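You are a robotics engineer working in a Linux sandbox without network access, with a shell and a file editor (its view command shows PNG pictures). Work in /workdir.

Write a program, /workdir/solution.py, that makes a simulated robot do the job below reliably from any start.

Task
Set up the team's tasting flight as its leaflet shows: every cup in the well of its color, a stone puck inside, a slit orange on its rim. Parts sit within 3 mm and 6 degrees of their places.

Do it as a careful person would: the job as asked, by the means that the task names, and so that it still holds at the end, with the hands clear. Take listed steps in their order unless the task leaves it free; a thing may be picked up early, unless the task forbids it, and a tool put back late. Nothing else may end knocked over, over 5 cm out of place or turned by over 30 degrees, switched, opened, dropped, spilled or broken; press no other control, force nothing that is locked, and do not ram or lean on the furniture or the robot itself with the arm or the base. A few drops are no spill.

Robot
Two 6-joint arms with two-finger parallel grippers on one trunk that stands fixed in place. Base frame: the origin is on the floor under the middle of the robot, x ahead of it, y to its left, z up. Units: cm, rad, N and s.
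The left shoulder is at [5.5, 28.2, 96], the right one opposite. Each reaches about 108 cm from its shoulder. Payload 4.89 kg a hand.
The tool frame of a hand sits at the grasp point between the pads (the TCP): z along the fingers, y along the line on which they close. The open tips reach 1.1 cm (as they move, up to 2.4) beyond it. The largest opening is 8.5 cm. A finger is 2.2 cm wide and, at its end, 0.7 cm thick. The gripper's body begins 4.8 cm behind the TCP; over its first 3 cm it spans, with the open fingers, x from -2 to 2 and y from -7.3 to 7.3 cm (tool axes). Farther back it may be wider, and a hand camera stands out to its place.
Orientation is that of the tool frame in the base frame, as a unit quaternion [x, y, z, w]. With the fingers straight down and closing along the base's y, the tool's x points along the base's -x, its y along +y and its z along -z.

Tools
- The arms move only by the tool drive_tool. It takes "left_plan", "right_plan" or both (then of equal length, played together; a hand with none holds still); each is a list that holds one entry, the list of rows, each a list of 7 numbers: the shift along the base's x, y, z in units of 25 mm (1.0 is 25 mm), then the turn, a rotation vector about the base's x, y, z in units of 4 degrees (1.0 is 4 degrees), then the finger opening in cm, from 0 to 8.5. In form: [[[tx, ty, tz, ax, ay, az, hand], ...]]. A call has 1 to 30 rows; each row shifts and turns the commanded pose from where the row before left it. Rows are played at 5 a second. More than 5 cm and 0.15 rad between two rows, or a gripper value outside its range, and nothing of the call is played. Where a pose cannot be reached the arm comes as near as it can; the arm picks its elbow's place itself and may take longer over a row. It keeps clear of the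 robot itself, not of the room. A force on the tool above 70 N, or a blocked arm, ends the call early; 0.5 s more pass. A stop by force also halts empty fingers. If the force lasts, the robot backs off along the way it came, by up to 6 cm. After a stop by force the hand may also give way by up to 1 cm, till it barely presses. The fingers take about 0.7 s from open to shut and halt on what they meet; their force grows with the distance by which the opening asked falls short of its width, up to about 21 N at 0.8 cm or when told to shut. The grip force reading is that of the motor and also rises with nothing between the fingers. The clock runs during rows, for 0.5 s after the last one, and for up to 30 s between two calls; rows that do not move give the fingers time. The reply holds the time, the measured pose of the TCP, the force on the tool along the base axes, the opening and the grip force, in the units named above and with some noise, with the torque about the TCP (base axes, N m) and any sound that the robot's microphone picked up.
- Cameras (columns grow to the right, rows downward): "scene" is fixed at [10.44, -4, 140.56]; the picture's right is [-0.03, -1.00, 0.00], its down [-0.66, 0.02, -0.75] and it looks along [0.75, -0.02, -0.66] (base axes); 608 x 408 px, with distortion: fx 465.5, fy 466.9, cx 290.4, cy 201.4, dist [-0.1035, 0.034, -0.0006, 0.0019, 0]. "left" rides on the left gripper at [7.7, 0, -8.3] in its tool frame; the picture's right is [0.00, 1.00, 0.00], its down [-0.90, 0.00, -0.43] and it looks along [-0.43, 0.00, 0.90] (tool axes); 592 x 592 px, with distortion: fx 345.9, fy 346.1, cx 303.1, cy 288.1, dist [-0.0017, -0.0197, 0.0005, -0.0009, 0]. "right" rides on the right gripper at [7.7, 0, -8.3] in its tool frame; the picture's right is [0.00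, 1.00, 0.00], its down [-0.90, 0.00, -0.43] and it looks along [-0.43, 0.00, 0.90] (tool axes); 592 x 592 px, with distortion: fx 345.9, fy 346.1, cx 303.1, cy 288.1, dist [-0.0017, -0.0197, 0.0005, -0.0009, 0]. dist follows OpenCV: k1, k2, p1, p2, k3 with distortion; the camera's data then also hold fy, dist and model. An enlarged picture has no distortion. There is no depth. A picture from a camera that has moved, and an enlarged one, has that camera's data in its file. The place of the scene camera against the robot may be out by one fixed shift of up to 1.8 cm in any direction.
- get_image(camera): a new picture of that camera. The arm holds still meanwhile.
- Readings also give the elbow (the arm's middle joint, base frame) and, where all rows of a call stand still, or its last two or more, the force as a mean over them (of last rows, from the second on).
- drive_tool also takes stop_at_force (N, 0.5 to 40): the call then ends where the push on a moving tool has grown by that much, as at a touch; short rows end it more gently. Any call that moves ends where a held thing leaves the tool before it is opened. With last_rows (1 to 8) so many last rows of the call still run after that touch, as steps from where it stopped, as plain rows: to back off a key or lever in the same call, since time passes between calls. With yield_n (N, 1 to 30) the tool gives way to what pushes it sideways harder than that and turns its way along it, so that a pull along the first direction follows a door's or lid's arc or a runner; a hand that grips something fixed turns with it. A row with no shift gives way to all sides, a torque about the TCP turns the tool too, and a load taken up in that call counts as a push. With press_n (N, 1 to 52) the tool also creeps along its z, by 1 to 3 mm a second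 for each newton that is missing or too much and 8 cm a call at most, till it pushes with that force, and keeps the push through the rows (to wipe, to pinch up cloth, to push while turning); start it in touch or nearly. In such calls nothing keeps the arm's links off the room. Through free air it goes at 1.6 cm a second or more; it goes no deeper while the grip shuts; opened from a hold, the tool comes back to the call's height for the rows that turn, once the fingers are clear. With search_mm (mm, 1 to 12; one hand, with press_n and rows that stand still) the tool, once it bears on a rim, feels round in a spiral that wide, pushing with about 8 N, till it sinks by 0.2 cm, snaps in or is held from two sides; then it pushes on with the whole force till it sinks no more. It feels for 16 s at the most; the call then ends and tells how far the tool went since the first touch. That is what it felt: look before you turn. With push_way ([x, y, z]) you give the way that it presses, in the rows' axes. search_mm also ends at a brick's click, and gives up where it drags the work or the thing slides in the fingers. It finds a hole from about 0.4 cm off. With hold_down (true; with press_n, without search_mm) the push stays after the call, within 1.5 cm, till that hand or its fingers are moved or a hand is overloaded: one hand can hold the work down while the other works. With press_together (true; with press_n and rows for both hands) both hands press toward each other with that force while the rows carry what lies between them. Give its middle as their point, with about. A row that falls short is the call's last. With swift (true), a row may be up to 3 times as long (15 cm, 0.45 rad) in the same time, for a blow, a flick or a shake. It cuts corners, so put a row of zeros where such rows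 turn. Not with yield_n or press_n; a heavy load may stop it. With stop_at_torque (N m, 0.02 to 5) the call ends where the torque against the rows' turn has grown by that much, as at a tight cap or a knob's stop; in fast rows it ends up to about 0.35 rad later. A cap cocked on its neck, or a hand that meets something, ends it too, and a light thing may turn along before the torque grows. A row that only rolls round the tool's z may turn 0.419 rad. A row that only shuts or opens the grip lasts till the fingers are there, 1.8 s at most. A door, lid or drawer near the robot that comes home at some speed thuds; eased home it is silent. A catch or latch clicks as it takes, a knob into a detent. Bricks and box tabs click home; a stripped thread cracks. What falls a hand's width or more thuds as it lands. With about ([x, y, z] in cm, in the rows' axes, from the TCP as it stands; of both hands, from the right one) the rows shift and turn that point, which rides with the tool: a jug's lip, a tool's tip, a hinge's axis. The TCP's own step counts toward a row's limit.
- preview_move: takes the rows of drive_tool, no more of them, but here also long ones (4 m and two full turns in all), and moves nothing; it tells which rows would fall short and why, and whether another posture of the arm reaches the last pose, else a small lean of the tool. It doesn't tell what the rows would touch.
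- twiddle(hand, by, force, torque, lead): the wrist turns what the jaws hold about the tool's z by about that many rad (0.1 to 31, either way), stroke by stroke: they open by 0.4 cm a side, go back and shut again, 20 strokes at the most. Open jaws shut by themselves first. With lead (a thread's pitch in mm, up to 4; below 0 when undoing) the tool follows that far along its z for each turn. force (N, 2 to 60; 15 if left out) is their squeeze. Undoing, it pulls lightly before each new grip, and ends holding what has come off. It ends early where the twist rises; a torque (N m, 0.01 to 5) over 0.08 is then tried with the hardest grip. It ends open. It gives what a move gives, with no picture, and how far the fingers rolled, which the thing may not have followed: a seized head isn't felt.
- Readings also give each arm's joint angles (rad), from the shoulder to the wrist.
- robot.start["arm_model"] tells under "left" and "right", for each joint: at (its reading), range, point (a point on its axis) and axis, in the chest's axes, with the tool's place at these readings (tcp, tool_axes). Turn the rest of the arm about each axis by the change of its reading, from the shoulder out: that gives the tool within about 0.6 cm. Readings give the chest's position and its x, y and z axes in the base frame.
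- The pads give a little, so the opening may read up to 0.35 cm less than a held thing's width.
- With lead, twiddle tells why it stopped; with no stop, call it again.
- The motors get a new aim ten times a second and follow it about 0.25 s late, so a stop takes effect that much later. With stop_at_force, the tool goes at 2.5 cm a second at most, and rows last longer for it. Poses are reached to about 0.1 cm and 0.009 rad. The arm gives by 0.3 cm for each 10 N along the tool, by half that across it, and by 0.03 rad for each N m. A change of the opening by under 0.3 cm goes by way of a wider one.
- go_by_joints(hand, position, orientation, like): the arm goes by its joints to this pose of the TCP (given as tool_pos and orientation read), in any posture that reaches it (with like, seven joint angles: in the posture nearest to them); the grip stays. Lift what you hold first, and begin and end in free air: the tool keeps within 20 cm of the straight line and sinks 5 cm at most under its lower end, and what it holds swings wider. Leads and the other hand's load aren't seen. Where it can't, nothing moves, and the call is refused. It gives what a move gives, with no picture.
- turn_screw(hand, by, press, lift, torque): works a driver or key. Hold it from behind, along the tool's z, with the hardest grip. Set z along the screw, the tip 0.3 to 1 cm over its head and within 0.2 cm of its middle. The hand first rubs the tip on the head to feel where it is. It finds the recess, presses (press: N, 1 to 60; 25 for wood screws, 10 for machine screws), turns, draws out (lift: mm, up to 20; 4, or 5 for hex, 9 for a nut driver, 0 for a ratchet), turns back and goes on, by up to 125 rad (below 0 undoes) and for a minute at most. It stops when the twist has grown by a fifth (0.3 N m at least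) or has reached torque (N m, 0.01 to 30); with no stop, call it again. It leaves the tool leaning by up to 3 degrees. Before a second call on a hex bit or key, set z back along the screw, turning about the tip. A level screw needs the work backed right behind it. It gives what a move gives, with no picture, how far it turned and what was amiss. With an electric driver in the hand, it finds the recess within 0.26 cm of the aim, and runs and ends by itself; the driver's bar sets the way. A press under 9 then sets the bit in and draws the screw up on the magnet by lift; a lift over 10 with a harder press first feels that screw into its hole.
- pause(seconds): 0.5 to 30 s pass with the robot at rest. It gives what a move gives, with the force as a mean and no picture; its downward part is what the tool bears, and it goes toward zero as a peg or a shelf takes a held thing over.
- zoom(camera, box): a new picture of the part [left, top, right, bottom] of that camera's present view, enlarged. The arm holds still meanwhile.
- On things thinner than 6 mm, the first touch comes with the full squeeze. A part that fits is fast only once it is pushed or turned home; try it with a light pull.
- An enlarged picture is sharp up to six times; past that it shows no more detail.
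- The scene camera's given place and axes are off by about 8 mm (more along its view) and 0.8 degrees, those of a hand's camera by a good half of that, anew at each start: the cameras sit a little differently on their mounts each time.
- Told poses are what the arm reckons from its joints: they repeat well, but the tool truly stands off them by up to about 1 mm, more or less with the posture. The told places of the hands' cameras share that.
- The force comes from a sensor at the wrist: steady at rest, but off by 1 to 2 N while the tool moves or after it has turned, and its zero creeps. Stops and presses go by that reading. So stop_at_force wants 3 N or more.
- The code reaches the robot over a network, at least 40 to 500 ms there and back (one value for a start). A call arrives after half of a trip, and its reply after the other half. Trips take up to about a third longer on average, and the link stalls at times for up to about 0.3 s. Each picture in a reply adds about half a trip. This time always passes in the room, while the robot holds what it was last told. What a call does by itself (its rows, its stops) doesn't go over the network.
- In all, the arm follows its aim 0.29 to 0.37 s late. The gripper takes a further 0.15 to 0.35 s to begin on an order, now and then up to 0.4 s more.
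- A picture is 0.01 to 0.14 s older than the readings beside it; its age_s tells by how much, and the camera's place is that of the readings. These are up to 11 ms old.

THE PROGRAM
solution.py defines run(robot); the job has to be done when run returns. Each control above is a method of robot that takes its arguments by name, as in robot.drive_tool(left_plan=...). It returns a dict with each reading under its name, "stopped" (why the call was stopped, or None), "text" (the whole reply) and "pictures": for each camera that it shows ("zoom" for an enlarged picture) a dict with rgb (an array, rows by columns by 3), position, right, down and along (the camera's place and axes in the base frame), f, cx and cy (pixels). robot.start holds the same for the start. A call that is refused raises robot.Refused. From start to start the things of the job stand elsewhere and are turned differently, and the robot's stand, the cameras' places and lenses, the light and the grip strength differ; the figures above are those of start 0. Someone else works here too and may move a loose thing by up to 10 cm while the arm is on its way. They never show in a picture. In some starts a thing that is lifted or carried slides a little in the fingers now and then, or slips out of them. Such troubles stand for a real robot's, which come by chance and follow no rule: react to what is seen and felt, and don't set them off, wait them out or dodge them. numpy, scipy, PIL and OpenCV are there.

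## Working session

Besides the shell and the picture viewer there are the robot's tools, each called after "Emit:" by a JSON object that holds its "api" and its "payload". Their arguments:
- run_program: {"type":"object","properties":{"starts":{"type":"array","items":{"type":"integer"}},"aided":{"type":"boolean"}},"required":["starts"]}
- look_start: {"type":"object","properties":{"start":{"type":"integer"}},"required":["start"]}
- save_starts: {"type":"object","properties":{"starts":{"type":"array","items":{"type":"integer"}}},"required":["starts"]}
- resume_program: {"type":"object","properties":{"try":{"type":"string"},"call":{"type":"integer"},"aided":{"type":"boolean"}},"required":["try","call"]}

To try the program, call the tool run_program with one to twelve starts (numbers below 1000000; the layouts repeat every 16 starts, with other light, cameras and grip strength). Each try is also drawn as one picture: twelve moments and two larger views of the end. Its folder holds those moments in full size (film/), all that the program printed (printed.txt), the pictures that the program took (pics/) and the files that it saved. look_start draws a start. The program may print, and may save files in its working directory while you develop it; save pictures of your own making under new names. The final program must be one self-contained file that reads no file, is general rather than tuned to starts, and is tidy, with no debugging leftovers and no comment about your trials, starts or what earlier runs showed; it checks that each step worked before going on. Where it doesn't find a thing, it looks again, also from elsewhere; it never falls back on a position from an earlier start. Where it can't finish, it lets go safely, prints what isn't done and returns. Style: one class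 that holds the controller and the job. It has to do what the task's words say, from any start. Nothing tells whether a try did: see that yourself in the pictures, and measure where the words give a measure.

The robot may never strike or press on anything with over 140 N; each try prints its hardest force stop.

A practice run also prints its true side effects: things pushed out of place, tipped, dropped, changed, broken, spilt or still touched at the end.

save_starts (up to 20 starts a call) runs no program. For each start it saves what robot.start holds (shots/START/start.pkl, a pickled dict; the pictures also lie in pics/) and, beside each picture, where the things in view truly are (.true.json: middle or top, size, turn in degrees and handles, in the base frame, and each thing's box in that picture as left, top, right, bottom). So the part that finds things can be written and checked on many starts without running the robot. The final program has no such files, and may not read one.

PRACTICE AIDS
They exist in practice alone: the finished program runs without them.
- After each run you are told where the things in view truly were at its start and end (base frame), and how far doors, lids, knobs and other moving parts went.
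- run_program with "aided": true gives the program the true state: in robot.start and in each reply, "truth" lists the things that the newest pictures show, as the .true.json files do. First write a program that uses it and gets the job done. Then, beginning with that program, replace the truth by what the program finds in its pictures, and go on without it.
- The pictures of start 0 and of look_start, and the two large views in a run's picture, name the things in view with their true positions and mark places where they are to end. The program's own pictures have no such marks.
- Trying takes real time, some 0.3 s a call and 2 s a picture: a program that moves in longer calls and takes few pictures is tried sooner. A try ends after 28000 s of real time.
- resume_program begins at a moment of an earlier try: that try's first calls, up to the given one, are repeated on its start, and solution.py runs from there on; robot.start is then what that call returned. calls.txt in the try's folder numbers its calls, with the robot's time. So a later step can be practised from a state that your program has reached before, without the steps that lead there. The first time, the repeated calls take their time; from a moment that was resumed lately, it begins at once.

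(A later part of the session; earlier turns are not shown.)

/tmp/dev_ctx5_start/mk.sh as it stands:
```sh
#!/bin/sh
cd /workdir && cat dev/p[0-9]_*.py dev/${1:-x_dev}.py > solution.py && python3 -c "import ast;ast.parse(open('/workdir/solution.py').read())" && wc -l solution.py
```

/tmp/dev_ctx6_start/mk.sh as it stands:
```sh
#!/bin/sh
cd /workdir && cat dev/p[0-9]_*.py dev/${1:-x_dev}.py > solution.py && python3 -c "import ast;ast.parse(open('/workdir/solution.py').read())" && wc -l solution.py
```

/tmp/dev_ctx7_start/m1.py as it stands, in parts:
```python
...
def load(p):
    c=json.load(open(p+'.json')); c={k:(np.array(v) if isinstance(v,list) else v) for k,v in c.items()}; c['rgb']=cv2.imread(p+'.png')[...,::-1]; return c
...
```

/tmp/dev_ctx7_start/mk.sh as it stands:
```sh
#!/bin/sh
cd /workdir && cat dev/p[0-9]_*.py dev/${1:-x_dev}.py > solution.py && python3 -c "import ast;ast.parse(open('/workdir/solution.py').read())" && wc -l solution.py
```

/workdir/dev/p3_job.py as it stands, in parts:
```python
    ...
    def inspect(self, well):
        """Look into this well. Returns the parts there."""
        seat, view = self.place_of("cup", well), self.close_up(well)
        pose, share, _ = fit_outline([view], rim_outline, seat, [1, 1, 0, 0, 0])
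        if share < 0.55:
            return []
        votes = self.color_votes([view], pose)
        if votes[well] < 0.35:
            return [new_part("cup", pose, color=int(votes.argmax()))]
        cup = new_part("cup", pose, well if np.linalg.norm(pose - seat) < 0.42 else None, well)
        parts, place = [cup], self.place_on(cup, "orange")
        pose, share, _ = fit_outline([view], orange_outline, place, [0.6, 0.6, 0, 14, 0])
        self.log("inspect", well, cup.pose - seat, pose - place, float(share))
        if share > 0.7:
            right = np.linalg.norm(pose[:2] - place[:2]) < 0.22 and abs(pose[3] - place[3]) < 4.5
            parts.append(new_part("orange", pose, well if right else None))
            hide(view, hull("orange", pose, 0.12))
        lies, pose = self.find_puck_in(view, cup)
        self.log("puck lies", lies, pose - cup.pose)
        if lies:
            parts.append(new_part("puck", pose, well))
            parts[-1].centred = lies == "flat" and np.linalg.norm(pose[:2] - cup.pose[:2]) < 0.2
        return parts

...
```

```bash
cd /workdir; sed -n 300,600p dev/p3_job.py; cat dev/x_dev.py
```

```text
        expected = carried(pose, plan.grip)
        slide = self.sight(view, cup_outline, expected - 1.4 * UP, [0.5, 0, 1.7, 0, 6], "held cup") - expected
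        slide *= [np.hypot(*slide[:2]) > 0.22] * 2 + [slide[2] < -0.2, False, abs(slide[4]) > 3]
        self.log("SLIDE", slide) if slide.any() else None
        plan.grip = grip_of(pose, expected + slide) * [1, 0, 1, 0, 1]

    def hide_load(self, plan, view):
        hide(view, hull(plan.part.kind, carried(self.pose(plan.hand), plan.grip), 0.2))
        return view

    def approach(self, plan):
        """Carry the load over its place and look at both. Returns the pose that it is to get."""
        hand, kind, goal = plan.hand, plan.part.kind, plan.goal.copy()
        self.travel(hand, self.lookout(hand, kind, goal, plan.grip))
        self.check_hold(plan)
        view = self.look(hand)
        if kind == "cup":
            self.follow_slide(plan, view)
        self.hide_load(plan, view)
        if plan.well is not None and kind == "cup":
            goal[:2] = self.sight(view, well_outline, [*goal[:2], self.table, 0, 0], [1, 1, 0, 0, 0], "well")[:2]
        elif plan.well is not None:
            cup = self.placed("cup", plan.well)
            cup.pose = self.sight(view, rim_outline, cup.pose, [0.5, 0.5, 0, 0, 0], "cup")
            goal[:3] = self.place_on(cup, kind)[:3]
        if self.glide(hand, [(self.hover(hand, kind, goal, plan.grip), 2.0)]):
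            raise Trouble(f"the {kind} did not arrive")
        return goal

    def release(self, plan, goal):
        """Let the load go, and look at it from above."""
        hand, part = plan.hand, plan.part
        self.check_hold(plan)
        self.set_fingers(hand, KINDS[part.kind].loose)
        self.load[hand], part.pose, part.well = None, goal, plan.well
        self.lift(hand, self.hover(hand, part.kind, goal, plan.grip) + UP * 0.5)
        return self.look(hand)

    def set_down(self, plan):
        part, goal = plan.part, self.approach(plan)
        if not -0.9 < self.lower(plan.hand, holding(goal, plan.grip), 0.8, 1.0) < 1.0:
            raise Trouble(f"the {part.kind} did not come down on the table")
        view = self.release(plan, goal)
        if part.kind == "slice" and not goal[4]:
            part.kind, goal = "orange", np.array([*goal[:2], self.table, goal[3] + 90, 0])
        part.pose = self.sight(view, KINDS[part.kind].outline, goal, [0.6, 0.6, 0, 0, 0], part.kind)

    def put_cup(self, plan):
        """Lower the cup into its well; where it meets the well's edge, go the way that the edge pushes it."""
        hand, goal = plan.hand, self.approach(plan)
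        free, aim = np.array(self.stand(hand, 2)[hand + "_force"]), goal.copy()
        for _ in range(6):
            seated = self.unwound(hand, holding(aim, plan.grip))[0]
            left = self.lower(hand, seated, 1.3, 0.8, force=5.0)
            self.check_hold(plan)
            self.log("left", left)
            if left < 0.3:
                break
            self.play(hand, [seated + UP * (left - 0.25)], rest=2)
            push = self.state[hand + "_force"] - free
            self.play(hand, [seated + UP * (left + 0.4)], rest=1)
            self.log("push", push)
            if np.hypot(*push[:2]) > 1.5:
                aim[:2] += 0.1 * push[:2] / np.hypot(*push[:2])
            self.follow_slide(plan, self.look(hand))
        else:
            raise Trouble("the cup did not go into its well")
        plan.part.pose = self.sight(self.release(plan, goal), cup_outline, goal, [0.25, 0.25, 0, 0, 0], "placed cup")

    def put_puck(self, plan):
        """The fingers do not fit into the cup beside a puck: they let it go at the rim."""
        hand, cup, goal = plan.hand, self.placed("cup", plan.well), self.approach(plan)
        if self.lower(hand, holding(goal, plan.grip), 0.4) > 0.4:
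            raise Trouble("the puck met something over the cup")
        self.sight(self.hide_load(plan, self.look(hand)), rim_outline, cup.pose, [0.3, 0.3, 0, 0, 0], "cup")
        self.centre_puck(plan.part, self.release(plan, goal))

    def centre_puck(self, puck, view):
        """Bring a puck flat into the middle of its cup."""
        cup = self.placed("cup", puck.well)
        for strokes in range(8):
            cup.pose = self.sight(view, rim_outline, cup.pose, [0.3, 0.3, 0, 0, 0], "cup")
            lies, puck.pose = self.find_puck_in(view, cup)
            middle = cup.pose[:3] + [0, 0, CUP_FLOOR]
            way = middle - puck.pose[:3]
            self.log("puck lies", lies, way)
            puck.centred = lies == "flat" and np.linalg.norm(way) < min(0.11 + 0.02 * strokes, 0.17)
            if puck.centred:
                return
            if lies is None:
                raise Trouble("the puck is not in its cup")
            if lies == "edgewise":
                axis = turn(2, puck.pose[3])[:, 1]
                axis *= np.sign(axis @ way) or 1
                view = self.stroke(puck, [middle - 0.95 * axis + [0, 0, 2 * PUCK_RADIUS]], 2.05 * axis,
                                   yaws=puck.pose[3] + np.array([0, 180]))
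            else:
                view = self.stroke(puck, [middle - way / 2 + [0, 0, PUCK_HEIGHT]], 1.1 * way)
        raise Trouble("the puck does not come to the middle of its cup")

    def shove(self, part):
        """Draw a fallen part that the fingers cannot get round toward open room."""
        points, middle = hull(part.kind, part.pose, 0), middle_of(part)
        shapes = [shape_of(one) for one in self.parts if one is not part] + self.fixtures()[1:] + self.furniture()
        ways = np.vstack([circle(length, 0, 24)[:, :3] for length in (4, 7, 10)])
        paths = middle + np.linspace(0, 1, 11)[:, None, None] * ways
        paths[..., 2] = points[:, 2].min() + 0.6
        walls = [shape for shape in shapes if shape[0][2] + shape[2][2] > paths[0, 0, 2]]
        gaps = np.min([prism_distance(shape, paths) for shape in walls], axis=0)
        room = np.min([prism_distance(shape, paths[-1] * [1, 1, 0] + [0, 0, self.table]) for shape in shapes], axis=0)
        lengths = np.linalg.norm(ways, axis=1)
        unrolling = np.abs(ways @ upright(part.pose)[:, {"slice": 0, "orange": 1}.get(part.kind, 2)]) / lengths
        merit = np.minimum(room, 5) - 8 * np.maximum(np.minimum(gaps[0], 2.5) - gaps.min(0), 0) + 3 * unrolling
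        way = ways[np.argmax(merit - 0.1 * (lengths + ways[:, 0]))]
        top = middle[2] + ORANGE_THICK / 2 if part.kind == "slice" and part.pose[4] else points[:, 2].max()
        self.log("shove", part.kind, part.pose, way)
        self.stroke(part, [[*middle[:2], top] + way / np.linalg.norm(way) * ahead for ahead in (0, 0.8)], way, force=6.0)

    def stroke(self, part, spots, way, yaws=range(0, 360, 10), force=3.0):
        """Press the shut fingers on one of these spots of the part, draw them along the way, and look at the outcome."""
        poses, options = np.array([[*spot, yaw, 0] for spot in spots for yaw in yaws], float), []
        for lean, hand in itertools.product(KINDS["puck"].leans, HANDS):
            costs, roll = self.effort(hand, part, poses, touch_grip(lean), 0.0)
            here = self.pose(hand)
            costs += 0.01 * np.linalg.norm(here[:3] - spots[0]) + 0.002 * abs(roll - self.posture(hand, here[None]).roll)
            options.append((costs.min(), hand, lean, poses[costs.argmin()]))
        cost, hand, lean, pose = min(options, key=lambda option: option[0])
        if not np.isfinite(cost):
            raise Trouble(f"the fingers cannot get at the {part.kind}")
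        grip = touch_grip(lean)
        touch = holding(pose, grip)
        self.park(self.other(hand))
        self.opening[hand] = 0.0
        self.travel(hand, self.hover(hand, "puck", pose, grip))
        self.stand(hand, 3)
        self.glide(hand, [(touch + UP * 3.6, 1.5)])
        left = self.lower(hand, touch, 0.6, 0.5)
        self.log("touch", left)
        if not -0.45 < left < 1.8:
            raise Trouble(f"the fingers did not come down on the {part.kind}")
        self.glide(hand, [(touch + UP * left + [*way, 0, 0], max(0.08, np.linalg.norm(way) / 30))], press_n=force)
        self.glide(hand, [(self.pose(hand) + UP * 3.6, 0.8), (self.hover(hand, "puck", pose, grip), 1.5),
                          (self.lookout(hand, "puck", pose, grip), 2.5)])
        return self.look(hand)

    def put_orange(self, plan):
        """Feel along the orange for the spot where its slit takes the rim."""
        hand, orange, goal = plan.hand, plan.part, self.approach(plan)
        along = np.array([*turn(2, goal[3])[:, 0], 0, 0])
        for offset in (0, -0.1, 0.1, -0.2, 0.2, -0.3, 0.3, -0.42, 0.42):
            seated = holding(goal + offset * along, plan.grip)
            if offset:
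                self.glide(hand, [(self.pose(hand) + UP * 0.5, 0.5), (seated + UP * (left + 0.5), 0.5)])
            left = self.lower(hand, seated, SLIT_DEPTH + 0.4, 0.5)
            if 0.25 < left < 1.15:
                left = self.lower(hand, seated, left, 0.3, force=8.0)
            self.check_hold(plan)
            self.log("left", offset, left)
            if left < 1.15:
                break
        else:
            raise Trouble("the orange did not go onto the rim")
        orange.pose = self.sight(self.release(plan, goal), orange_outline, goal, [0.3, 0.3, 0, 6, 0], "placed orange")

    def fetch(self, plan):
        self.take(plan)
        if plan.well is None:
            self.set_down(plan)
        else:
            {"cup": self.put_cup, "puck": self.put_puck, "orange": self.put_orange}[plan.part.kind](plan)

    def rise(self, hand, height):
        pose = self.pose(hand)
        if pose[2] < height:
            self.glide(hand, [(pose + UP * min(3.6, height - pose[2]), 0.8),
                              (self.within_reach(hand, pose + UP * (height - pose[2])), 1.8)])

    def put_back(self, plan):
        """Stand the load on the table, at the least awkward spot that takes it."""
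        hand, part = plan.hand, plan.part
        spots = self.free_spots(part) + [part.pose] * bool(abs(part.pose[2] - self.table) < 0.1)
        poses = np.array([[*spot[:3], yaw, spot[4]] for spot in spots for yaw in part.pose[3] + np.arange(0, 360, 30)])
        costs = np.concatenate([self.effort(hand, part, some, plan.grip, KINDS[part.kind].loose)[0]
                                for some in poses.reshape(len(spots), -1, 5)])
        costs += 0.02 * np.linalg.norm(poses[:, :2] - self.pose(hand)[:2], axis=1)
        for _ in range(4):
            plan.goal, plan.well = poses[costs.argmin()], None
            costs[np.linalg.norm(poses[:, :2] - plan.goal[:2], axis=1) < 5] = np.inf
            try:
                self.rise(hand, self.hover(hand, part.kind, plan.goal, plan.grip)[2])
                self.set_down(plan)
            except Trouble as trouble:
                print(trouble)
            if not self.load[hand] or not self.holds(plan):
                return
        self.lower(hand, self.pose(hand) - UP * 15)

    def let_go(self):
        """Get both hands empty and clear of the work."""
        for hand in HANDS:
            if self.load[hand] and self.holds(self.load[hand]):
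                self.put_back(self.load[hand])
            if self.load[hand]:
                gap = self.stand(hand, 2)[hand + "_finger_gap"]
                self.set_fingers(hand, min(max(gap, width_of(self.load[hand].part.kind)) + 1.2, OPEN))
            self.load[hand] = None
            if self.board is not None and self.pose(hand)[2] < self.table + 20:
                self.mishaps.insert(0, np.array([*self.pose(hand)[:2], self.table]))
            self.rise(hand, self.ceiling() + 4.5)

    # ------------------------------------------------------------------ the job

    def wanting(self, kind):
        """The wells that lack a part of this kind and are ready for it."""
        return [well for well in range(5) if not self.placed(kind, well)
                and all(self.placed(earlier, well) for earlier in STEPS[:STEPS.index(kind)])]

    def undone(self):
        """What the flight still lacks, in words."""
        lacks = [f"the {kind} of the {color} well is not in its place"
                 for kind in STEPS for well, color in enumerate(HUES) if not self.placed(kind, well)]
        return lacks + [f"the puck of the {list(HUES)[puck.well]} well is not flat in the middle of its cup"
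                        for puck in self.stray_pucks()]

    def stray_pucks(self):
        return [part for part in self.parts if part.kind == "puck" and part.well is not None and not part.centred]

    def put_all(self, kind):
        """Put the parts of this kind into the wells that are ready for them."""
        for _ in range(4 * len(HUES)):
            if not self.wanting(kind):
                return
            plan = self.choose(kind, self.wanting(kind))
            if plan is None:
                break
            self.fetch(plan)
            self.misses[kind] *= plan.well is None
        fallen = [part for part in self.parts if part.fallen and KINDS[part.kind].step == kind
                  and (kind != "cup" or abs(part.pose[4]) > 60)]
        if fallen:
            self.shove(fallen[self.misses[kind] % len(fallen)])
            raise Trouble(f"a fallen {kind} had to be drawn clear")
        self.misses[kind] += 2
        raise Trouble(f"no {kind} is found within reach")

    def centre_all(self):
        """Bring the pucks that are off into the middles of their cups, taking down an orange that is in the way."""
        for puck in self.stray_pucks():
            place = self.place_of("orange", puck.well)
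            orange = next((part for part in self.parts
                           if part.kind == "orange" and np.linalg.norm(part.pose[:3] - place[:3]) < 1.5), None)
            plan = orange and self.relay(orange, place)
            if plan:
                self.fetch(plan)
            if plan or not orange:
                self.centre_puck(puck, self.close_up(puck.well))

    def build(self):
        """Take the leaflet's steps in their order; a step that keeps failing is left. Returns whether any was due."""
        busy = False
        for step in ("cup", "puck", "centring", "orange"):
            if self.misses[step] < PATIENCE and (self.stray_pucks() if step == "centring" else self.wanting(step)):
                busy = True
                try:
                    self.centre_all() if step == "centring" else self.put_all(step)
                except Trouble:
                    self.misses[step] += 1
                    raise
        return busy

    def work(self):
        """Survey and build in turns, till a survey finds nothing more to do."""
        checked = False
        for _ in range(ROUNDS):
            try:
                self.let_go()
                self.survey()
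                checked = not self.build()
            except (Trouble, self.robot.Refused) as trouble:
                print(f"{trouble}; looking again")
                self.log("TROUBLE", trouble)
            if checked:
                break
        lacks = self.undone() + ["the finished flight was not checked"] * (not checked)
        try:
            self.let_go()
            for hand in HANDS:
                self.park(hand)
        except (Trouble, self.robot.Refused) as trouble:
            lacks.append(f"the hands are not parked ({trouble})")
        print("Not done: " + "; ".join(lacks) if lacks else "The tasting flight is set up.")


# ---- development tail: tracing
import pickle, sys, time, traceback
np.set_printoptions(precision=2, suppress=True, linewidth=220)
TRACE, DATA = [], dict(views={}, fits=[], truth={}, calls=[])
_fit = fit_outline
ZOOM = False


def fit_outline(views, outline, pose, spans):
    result = _fit(views, outline, pose, spans)
    caller = sys._getframe(1).f_code.co_name
    if caller not in ("calibrate", "confirm", "<genexpr>"):
        name = getattr(outline, "__name__", "?")
        DATA["fits"].append(([v.index for v in views], name, np.array(pose, float), spans, result))
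        d = result[0] - pose
        d[:3] = d[:3] @ turn(2, pose[3])
        TRACE.append(f"  fit {views[0].index} {name[:-8]} {result[0]} d{d} {result[1]:.2f}/{result[2]:.2f}")
    return result


class Traced(TastingFlight):
    count = 0
    last = None

    def call(self, control, **arguments):
        reply = super().call(control, **arguments)
        self.count += 1
        hands = [h for h in HANDS if h + "_plan" in arguments]
        DATA["calls"].append((self.count, control, {k: v for k, v in reply.items() if k not in ("pictures", "truth")}))
        if reply.get("stopped"):
            TRACE.append(f"  call {self.count} STOP {reply['stopped'].split(': ')[-1][:60]} " + " ".join(
                f"{self.pose(h)} F{np.array(reply[h + '_force'])} gap {reply[h + '_finger_gap']}" for h in hands))
        if control == "get_image" and reply.get("truth"):
            DATA["truth"][self.count] = reply["truth"]
        return reply

    def view(self, camera, picture):
        view = super().view(camera, picture)
        view.index = self.count
        DATA["views"][self.count] = dict(
            camera=camera, state={k: v for k, v in self.state.items() if k.split("_")[0] in HANDS},
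            picture={k: v for k, v in picture.items() if k != "rgb"})
        return view

    def log(self, *a):
        if a[0] not in ("leaflet",):
            TRACE.append("  " + " ".join(f"{x:.2f}" if isinstance(x, float) else str(x) for x in a))

    def take(self, plan):
        part = plan.part
        TRACE.append(f"take {part.kind} call {self.count} t{self.state['time_s']:.0f} {plan.hand} lean {-plan.grip[4]:.0f} "
                     f"cost {plan.cost:.1f} {plan.start} -> {plan.goal}")
        DATA.setdefault("snap", {})[self.count] = self.snapshot()
        return super().take(plan)

    def snapshot(self):
        return pickle.dumps({k: getattr(self, k) for k in ("mount", "board", "rack", "leaflet", "parts")})

    def zoom_leaflet(self):
        for hand in HANDS:
            self.park(hand)
        scene = self.look("scene")
        axes = turn(2, self.board[2] + self.leaflet[2]) @ turn(0, -LEAFLET_LEAN)
        corners = self.on_board(*self.leaflet[:2]) + np.array([[x, 0, z] for x in (5, 22) for z in (1, 11)]) @ axes.T
        px = project(scene, corners)
        box = [int(v) for v in (*np.maximum(px.min(0), 0), *np.minimum(px.max(0), [607, 407]))]
        try:
            zoom = self.call("zoom", camera="scene", box=box)["pictures"]["zoom"]
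            DATA["views"][self.count] = dict(camera="zoom", picture={k: v for k, v in zoom.items() if k != "rgb"})
            DATA["leaflet_zoom"] = (zoom, corners)
        except Exception as e:
            TRACE.append(f"zoom failed {e}")

    def set_fingers(self, hand, opening):
        super().set_fingers(hand, opening)
        TRACE.append(f"  fingers {opening:.1f}: gap {self.state[hand + '_finger_gap']} grip {self.state[hand + '_grasp_force']} "
                     f"F{np.array(self.state[hand + '_force'])}")

    def survey(self):
        first = self.board is None
        DATA.setdefault("snap", {})[self.count] = self.snapshot()
        TRACE.append(f"survey call {self.count} t{self.state['time_s']:.0f}")
        super().survey()
        if first and ZOOM:
            self.zoom_leaflet()
        TRACE.append(f"survey done call {self.count} board {self.board} " + " ".join(p.kind[0] + str("" if p.well is None else p.well) for p in self.parts))


def run(robot):
    flight = Traced(robot)
    try:
        flight.work()
    except Exception:
        print(traceback.format_exc()[-400:]); TRACE.append(traceback.format_exc())
    print("calls", flight.count, "time", flight.state["time_s"])
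    open("trace.txt", "w").write("\n".join(TRACE) + "\n")
    DATA.update(mount=flight.mount, board=flight.board, start=robot.start)
    pickle.dump(DATA, open("data.pkl", "wb"))
```

```bash
cd /workdir; cat dev/t81.py; cat dev/common.py; ls runs | tail -30; df -h /workdir | tail -1; free -m
```

```text
from common import *
rows=[]
for folder in sorted(glob.glob('/workdir/runs/02[279]_*')):
    if not os.path.exists(folder+'/data.pkl'): continue
    D=pickle.load(open(folder+'/data.pkl','rb')); rim={}
    for ids,name,pose,spans,res in D['fits']:
        i=ids[0]
        if name=='rim_outline': rim[i]=res[0]
        if name=='puck_outline' and abs(pose[2]-76.3)<0.1 and i in rim and res[1]>0.6 and i in D['truth']:
            T=D['truth'][i]; p,c=res[0],rim[i]
            tp=[np.array(t['centre']) for t in T if 'puck' in t['name'] and np.linalg.norm(np.array(t['centre'][:2])-p[:2])<1 and abs(t['centre'][2]-77.1)<.11]
            tc=[np.array(t['centre']) for t in T if 'cup' in t['name'] and np.linalg.norm(np.array(t['centre'][:2])-c[:2])<1]
            if not tp or not tc: continue
            eye=np.array(D['views'][i]['picture']['position']); d=p[:3]-eye; u=d[:2]/np.linalg.norm(d[:2])
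            al=np.array(D['views'][i]['picture']['down'])[:2]; al=-al/np.linalg.norm(al)
            rows.append([np.degrees(np.arctan2(np.hypot(*d[:2]),-d[2])),np.linalg.norm(d),*((p-c)[:2]),*((tp[0]-tc[0])[:2]),*u,*(p[:2]-tp[0][:2]),*(c[:2]-tc[0][:2]),res[1],int(folder[-3:].replace('t','').replace('r','')),i])
R=np.array(rows); pickle.dump(R,open('/tmp/t81.pkl','wb'))
for lo,hi in ((0,8),(8,20),(20,30),(30,40),(40,70)):
    S=R[(R[:,0]>=lo)&(R[:,0]<hi)]
    if not len(S): continue
    u=S[:,6:8]; v=u[:,::-1]*[-1,1]
    f=lambda e:f"{(e*u).sum(1).mean():+.3f}±{(e*u).sum(1).std():.3f} / {(e*v).sum(1).mean():+.3f}±{(e*v).sum(1).std():.3f} xy{e.mean(0).round(3).tolist()}"
    print(lo,hi,len(S),'dist',S[:,1].mean().round(),'\n  rel err along/across',f(S[:,2:4]-S[:,4:6]),'\n  puck err',f(S[:,8:10]),'\n  cup err',f(S[:,10:12]),'\n  true off',f(S[:,4:6]), 'meas off',f(S[:,2:4]))
import sys,pickle,glob,numpy as np,cv2,os
sys.path.insert(0,'/workdir/dev')
src=''.join(open(f).read() for f in sorted(glob.glob('/workdir/dev/p[0-9]_*.py')))
exec(compile(src,'flight','exec'))
np.set_printoptions(precision=2,suppress=True,linewidth=200)
class FakeRobot:
    class Refused(Exception): pass
    def __init__(s,start): s.start=start
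def surveys(only=None):
    for p in sorted(glob.glob('/workdir/runs/008_start*/survey.pkl')):
        n=int(p.split('start')[-1].split('/')[0])
        if only and n not in only: continue
        yield n,pickle.load(open(p,'rb'))
def montage(ims,cols,path,scale=1):
    h=max(i.shape[0] for i in ims); w=max(i.shape[1] for i in ims); out=np.zeros((-(-len(ims)//cols)*h,cols*w,3),np.uint8)
    for k,i in enumerate(ims):
        if i.ndim==2: i=np.repeat(i[...,None],3,2)
        out[k//cols*h:k//cols*h+i.shape[0],k%cols*w:k%cols*w+i.shape[1]]=i
    if scale!=1: out=cv2.resize(out,None,fx=scale,fy=scale,interpolation=cv2.INTER_AREA if scale<1 else cv2.INTER_CUBIC)
    cv2.imwrite(path,out[...,::-1])
def reload_view(f,v):
    if v.camera!='scene': f.state.update(v.state)
    pic=dict(rgb=v.rgb,position=v.told_position,right=v.told_axes[:,0],down=v.told_axes[:,1],along=v.told_axes[:,2],f=v.focal[0],fy=v.focal[1],cx=v.centre[0],cy=v.centre[1],dist=v.dist)
    w=f.view(v.camera,pic); w.state=getattr(v,'state',None); return w
def truth_of(d):
    T={}
    for t in d['truth']:
        for a in t or []: T[(a['name'],tuple(np.round(a['centre'],0)))]=a
    return list(T.values())
def draw(im,view,outline,pose,col=(0,255,255),k=1):
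    pose=np.array(pose,float); L=outline((view.position-pose[:3])@upright(pose))
    for u in project(view,pose[:3]+L[:,:3]@upright(pose).T):
        if np.isfinite(u).all(): cv2.circle(im,tuple(np.round((u+.5)*k-.5).astype(int)),0 if k<3 else 1,col,-1)
def load_run(name):
    folder=f'/workdir/runs/{name}' if os.path.isdir(f'/workdir/runs/{name}') else sorted(glob.glob(f'/workdir/runs/{name}*'))[0]; D=pickle.load(open(folder+'/data.pkl','rb')); D['folder']=folder
    f=TastingFlight(FakeRobot(D['start'])); f.mount=D['mount']; f.board=D['board']; D['f']=f
    D['reply']={c:r for c,_,r in D['calls']}
    return D
def get_view(D,i):
    v=D['views'][i]; f=D['f']; f.state.update(v['state'])
    files=sorted(glob.glob(D['folder']+'/pics/*.png'),key=lambda x:int(os.path.basename(x).split('_')[0])); files=[x for x in files if not os.path.basename(x).startswith('000_')]
    rgb=cv2.imread(files[sorted(D['views']).index(i)])[...,::-1]
    return f.view(v['camera'],dict(v['picture'],rgb=rgb))
def crop(view,point,size,out=300,outlines=()):
    u=project(view,np.array(point[:3],float)); s=view.focal[0]/np.linalg.norm(view.position-point[:3])*size; k=out/s
    M=np.array([[k,0,out/2-k*u[0]],[0,k,out/2-k*u[1]]]); im=cv2.warpAffine(view.rgb,M,(out,out),flags=cv2.INTER_CUBIC)
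    for o,pose,*col in outlines:
        pose=np.array(pose,float); L=o((view.position-pose[:3])@upright(pose))
        for p in project(view,pose[:3]+L[:,:3]@upright(pose).T):
            if np.isfinite(p).all(): cv2.circle(im,tuple(np.round(M@[*p,1]).astype(int)),0,col[0] if col else (0,255,255),-1)
    return im

def runs(pat):
    for folder in sorted(glob.glob(f'/workdir/runs/{pat}')):
        if os.path.exists(folder+'/data.pkl'): yield os.path.basename(folder),load_run(os.path.basename(folder))
027_start114
027_start115
027_start116
027_start117
027_start118
027_start119
027_start120
027_start121
028_start122
028_start123
028_start124
028_start125
028_start126
028_start127
028_start128
028_start129
028_start130
028_start131
029_start114
029_start115
029_start116
029_start117
029_start118
029_start120
029_start132
029_start133
029_start134
029_start135
029_start136
029_start137
/dev/vda        252G  8.6G   73G  11% /
               total        used        free      shared  buff/cache   available
Mem:            3984         344        3359          13         518        3639
Swap:              0           0           0
```

```bash
cd /workdir; python3 - <<'E'
import re,glob,numpy as np
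for run in ('020','022','027','029'):
    out=[]
    for f in sorted(glob.glob(f'runs/{run}_*/trace.txt')):
        L=open(f).read().split('\n')
        # last survey
        idx=[i for i,l in enumerate(L) if l.startswith('survey call')]
        for l in L[idx[-1]:]:
            m=re.match(r'  puck lies flat \[(.*)\]',l)
            if m:
                v=np.array(m.group(1).split(),float)
                if len(v)==5: out.append(np.hypot(*v[:2]))
    print(run,len(out),np.sort(out).round(2)[::-1][:14])
E
```

```text
020 0 []
022 60 [0.16 0.15 0.15 0.14 0.13 0.13 0.12 0.12 0.12 0.11 0.11 0.11 0.11 0.11]
027 47 [0.15 0.14 0.14 0.14 0.13 0.13 0.12 0.12 0.11 0.11 0.1  0.1  0.1  0.09]
029 54 [0.68 0.17 0.16 0.16 0.14 0.13 0.12 0.12 0.11 0.1  0.1  0.1  0.1  0.1 ]
```

```bash
cd /workdir/dev; python3 t81.py; python3 - <<'E'
import pickle,numpy as np
R=pickle.load(open('/tmp/t81.pkl','rb'))
m=np.hypot(R[:,2],R[:,3]); t=np.hypot(R[:,4],R[:,5])
for lo,hi in ((0,.05),(.05,.08),(.08,.11),(.11,.14),(.14,.17),(.17,.2),(.2,.25),(.25,.35)):
    S=(m>=lo)&(m<hi); print(lo,hi,S.sum(),t[S].mean().round(3),np.sort(t[S])[::-1][:8].round(2))
E
cat ../runs/022_start100/printed.txt | head -30; ls ../runs/022_start100
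```

```text
0 8 485 dist 20.0 
  rel err along/across -0.021±0.049 / +0.002±0.043 xy[-0.029, -0.009] 
  puck err +0.032±0.052 / +0.023±0.065 xy[0.014, 0.031] 
  cup err +0.053±0.056 / +0.021±0.064 xy[0.043, 0.04] 
  true off +0.069±0.104 / +0.020±0.065 xy[0.055, 0.045] meas off +0.049±0.090 / +0.022±0.052 xy[0.027, 0.036]
8 20 251 dist 18.0 
  rel err along/across -0.029±0.045 / -0.017±0.043 xy[-0.032, -0.021] 
  puck err +0.009±0.054 / +0.032±0.069 xy[0.005, 0.033] 
  cup err +0.038±0.058 / +0.049±0.068 xy[0.037, 0.054] 
  true off +0.062±0.082 / +0.065±0.115 xy[0.067, 0.071] meas off +0.033±0.060 / +0.048±0.105 xy[0.035, 0.05]
20 30 228 dist 20.0 
  rel err along/across +0.010±0.127 / -0.005±0.068 xy[0.004, -0.004] 
  puck err +0.058±0.127 / +0.012±0.083 xy[0.053, 0.023] 
  cup err +0.049±0.064 / +0.017±0.065 xy[0.049, 0.028] 
  true off +0.034±0.143 / +0.032±0.198 xy[0.025, 0.043] meas off +0.044±0.184 / +0.027±0.206 xy[0.029, 0.038]
0 0.05 283 0.059 [0.14 0.14 0.14 0.14 0.14 0.14 0.14 0.14]
0.05 0.08 266 0.081 [0.2  0.2  0.14 0.14 0.14 0.14 0.14 0.14]
0.08 0.11 184 0.106 [0.22 0.22 0.22 0.22 0.22 0.22 0.22 0.22]
0.11 0.14 75 0.131 [0.22 0.22 0.22 0.22 0.2  0.2  0.2  0.2 ]
0.14 0.17 32 0.182 [0.32 0.22 0.22 0.22 0.22 0.22 0.22 0.22]
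0.17 0.2 16 0.226 [0.28 0.28 0.28 0.28 0.28 0.28 0.28 0.22]
0.2 0.25 35 0.25 [0.3  0.28 0.28 0.28 0.28 0.28 0.28 0.28]
0.25 0.35 29 0.31 [0.42 0.41 0.36 0.36 0.36 0.36 0.36 0.36]
The tasting flight is set up.
calls 299 time 591.4
calls.txt
data.pkl
film
film.png
pics
printed.txt
solution.py
trace.txt
```

```bash
cd /workdir; cp -r dev /tmp/dev_ctx8_start; sed -i 's/np.linalg.norm(pose\[:2\] - cup.pose\[:2\]) < 0.2$/np.linalg.norm(pose[:2] - cup.pose[:2]) < 0.18/' dev/p3_job.py; grep -n "< 0.18$" dev/p3_job.py; sh dev/mk.sh
```

```text
106:            parts[-1].centred = lies == "flat" and np.linalg.norm(pose[:2] - cup.pose[:2]) < 0.18
1772 solution.py
```

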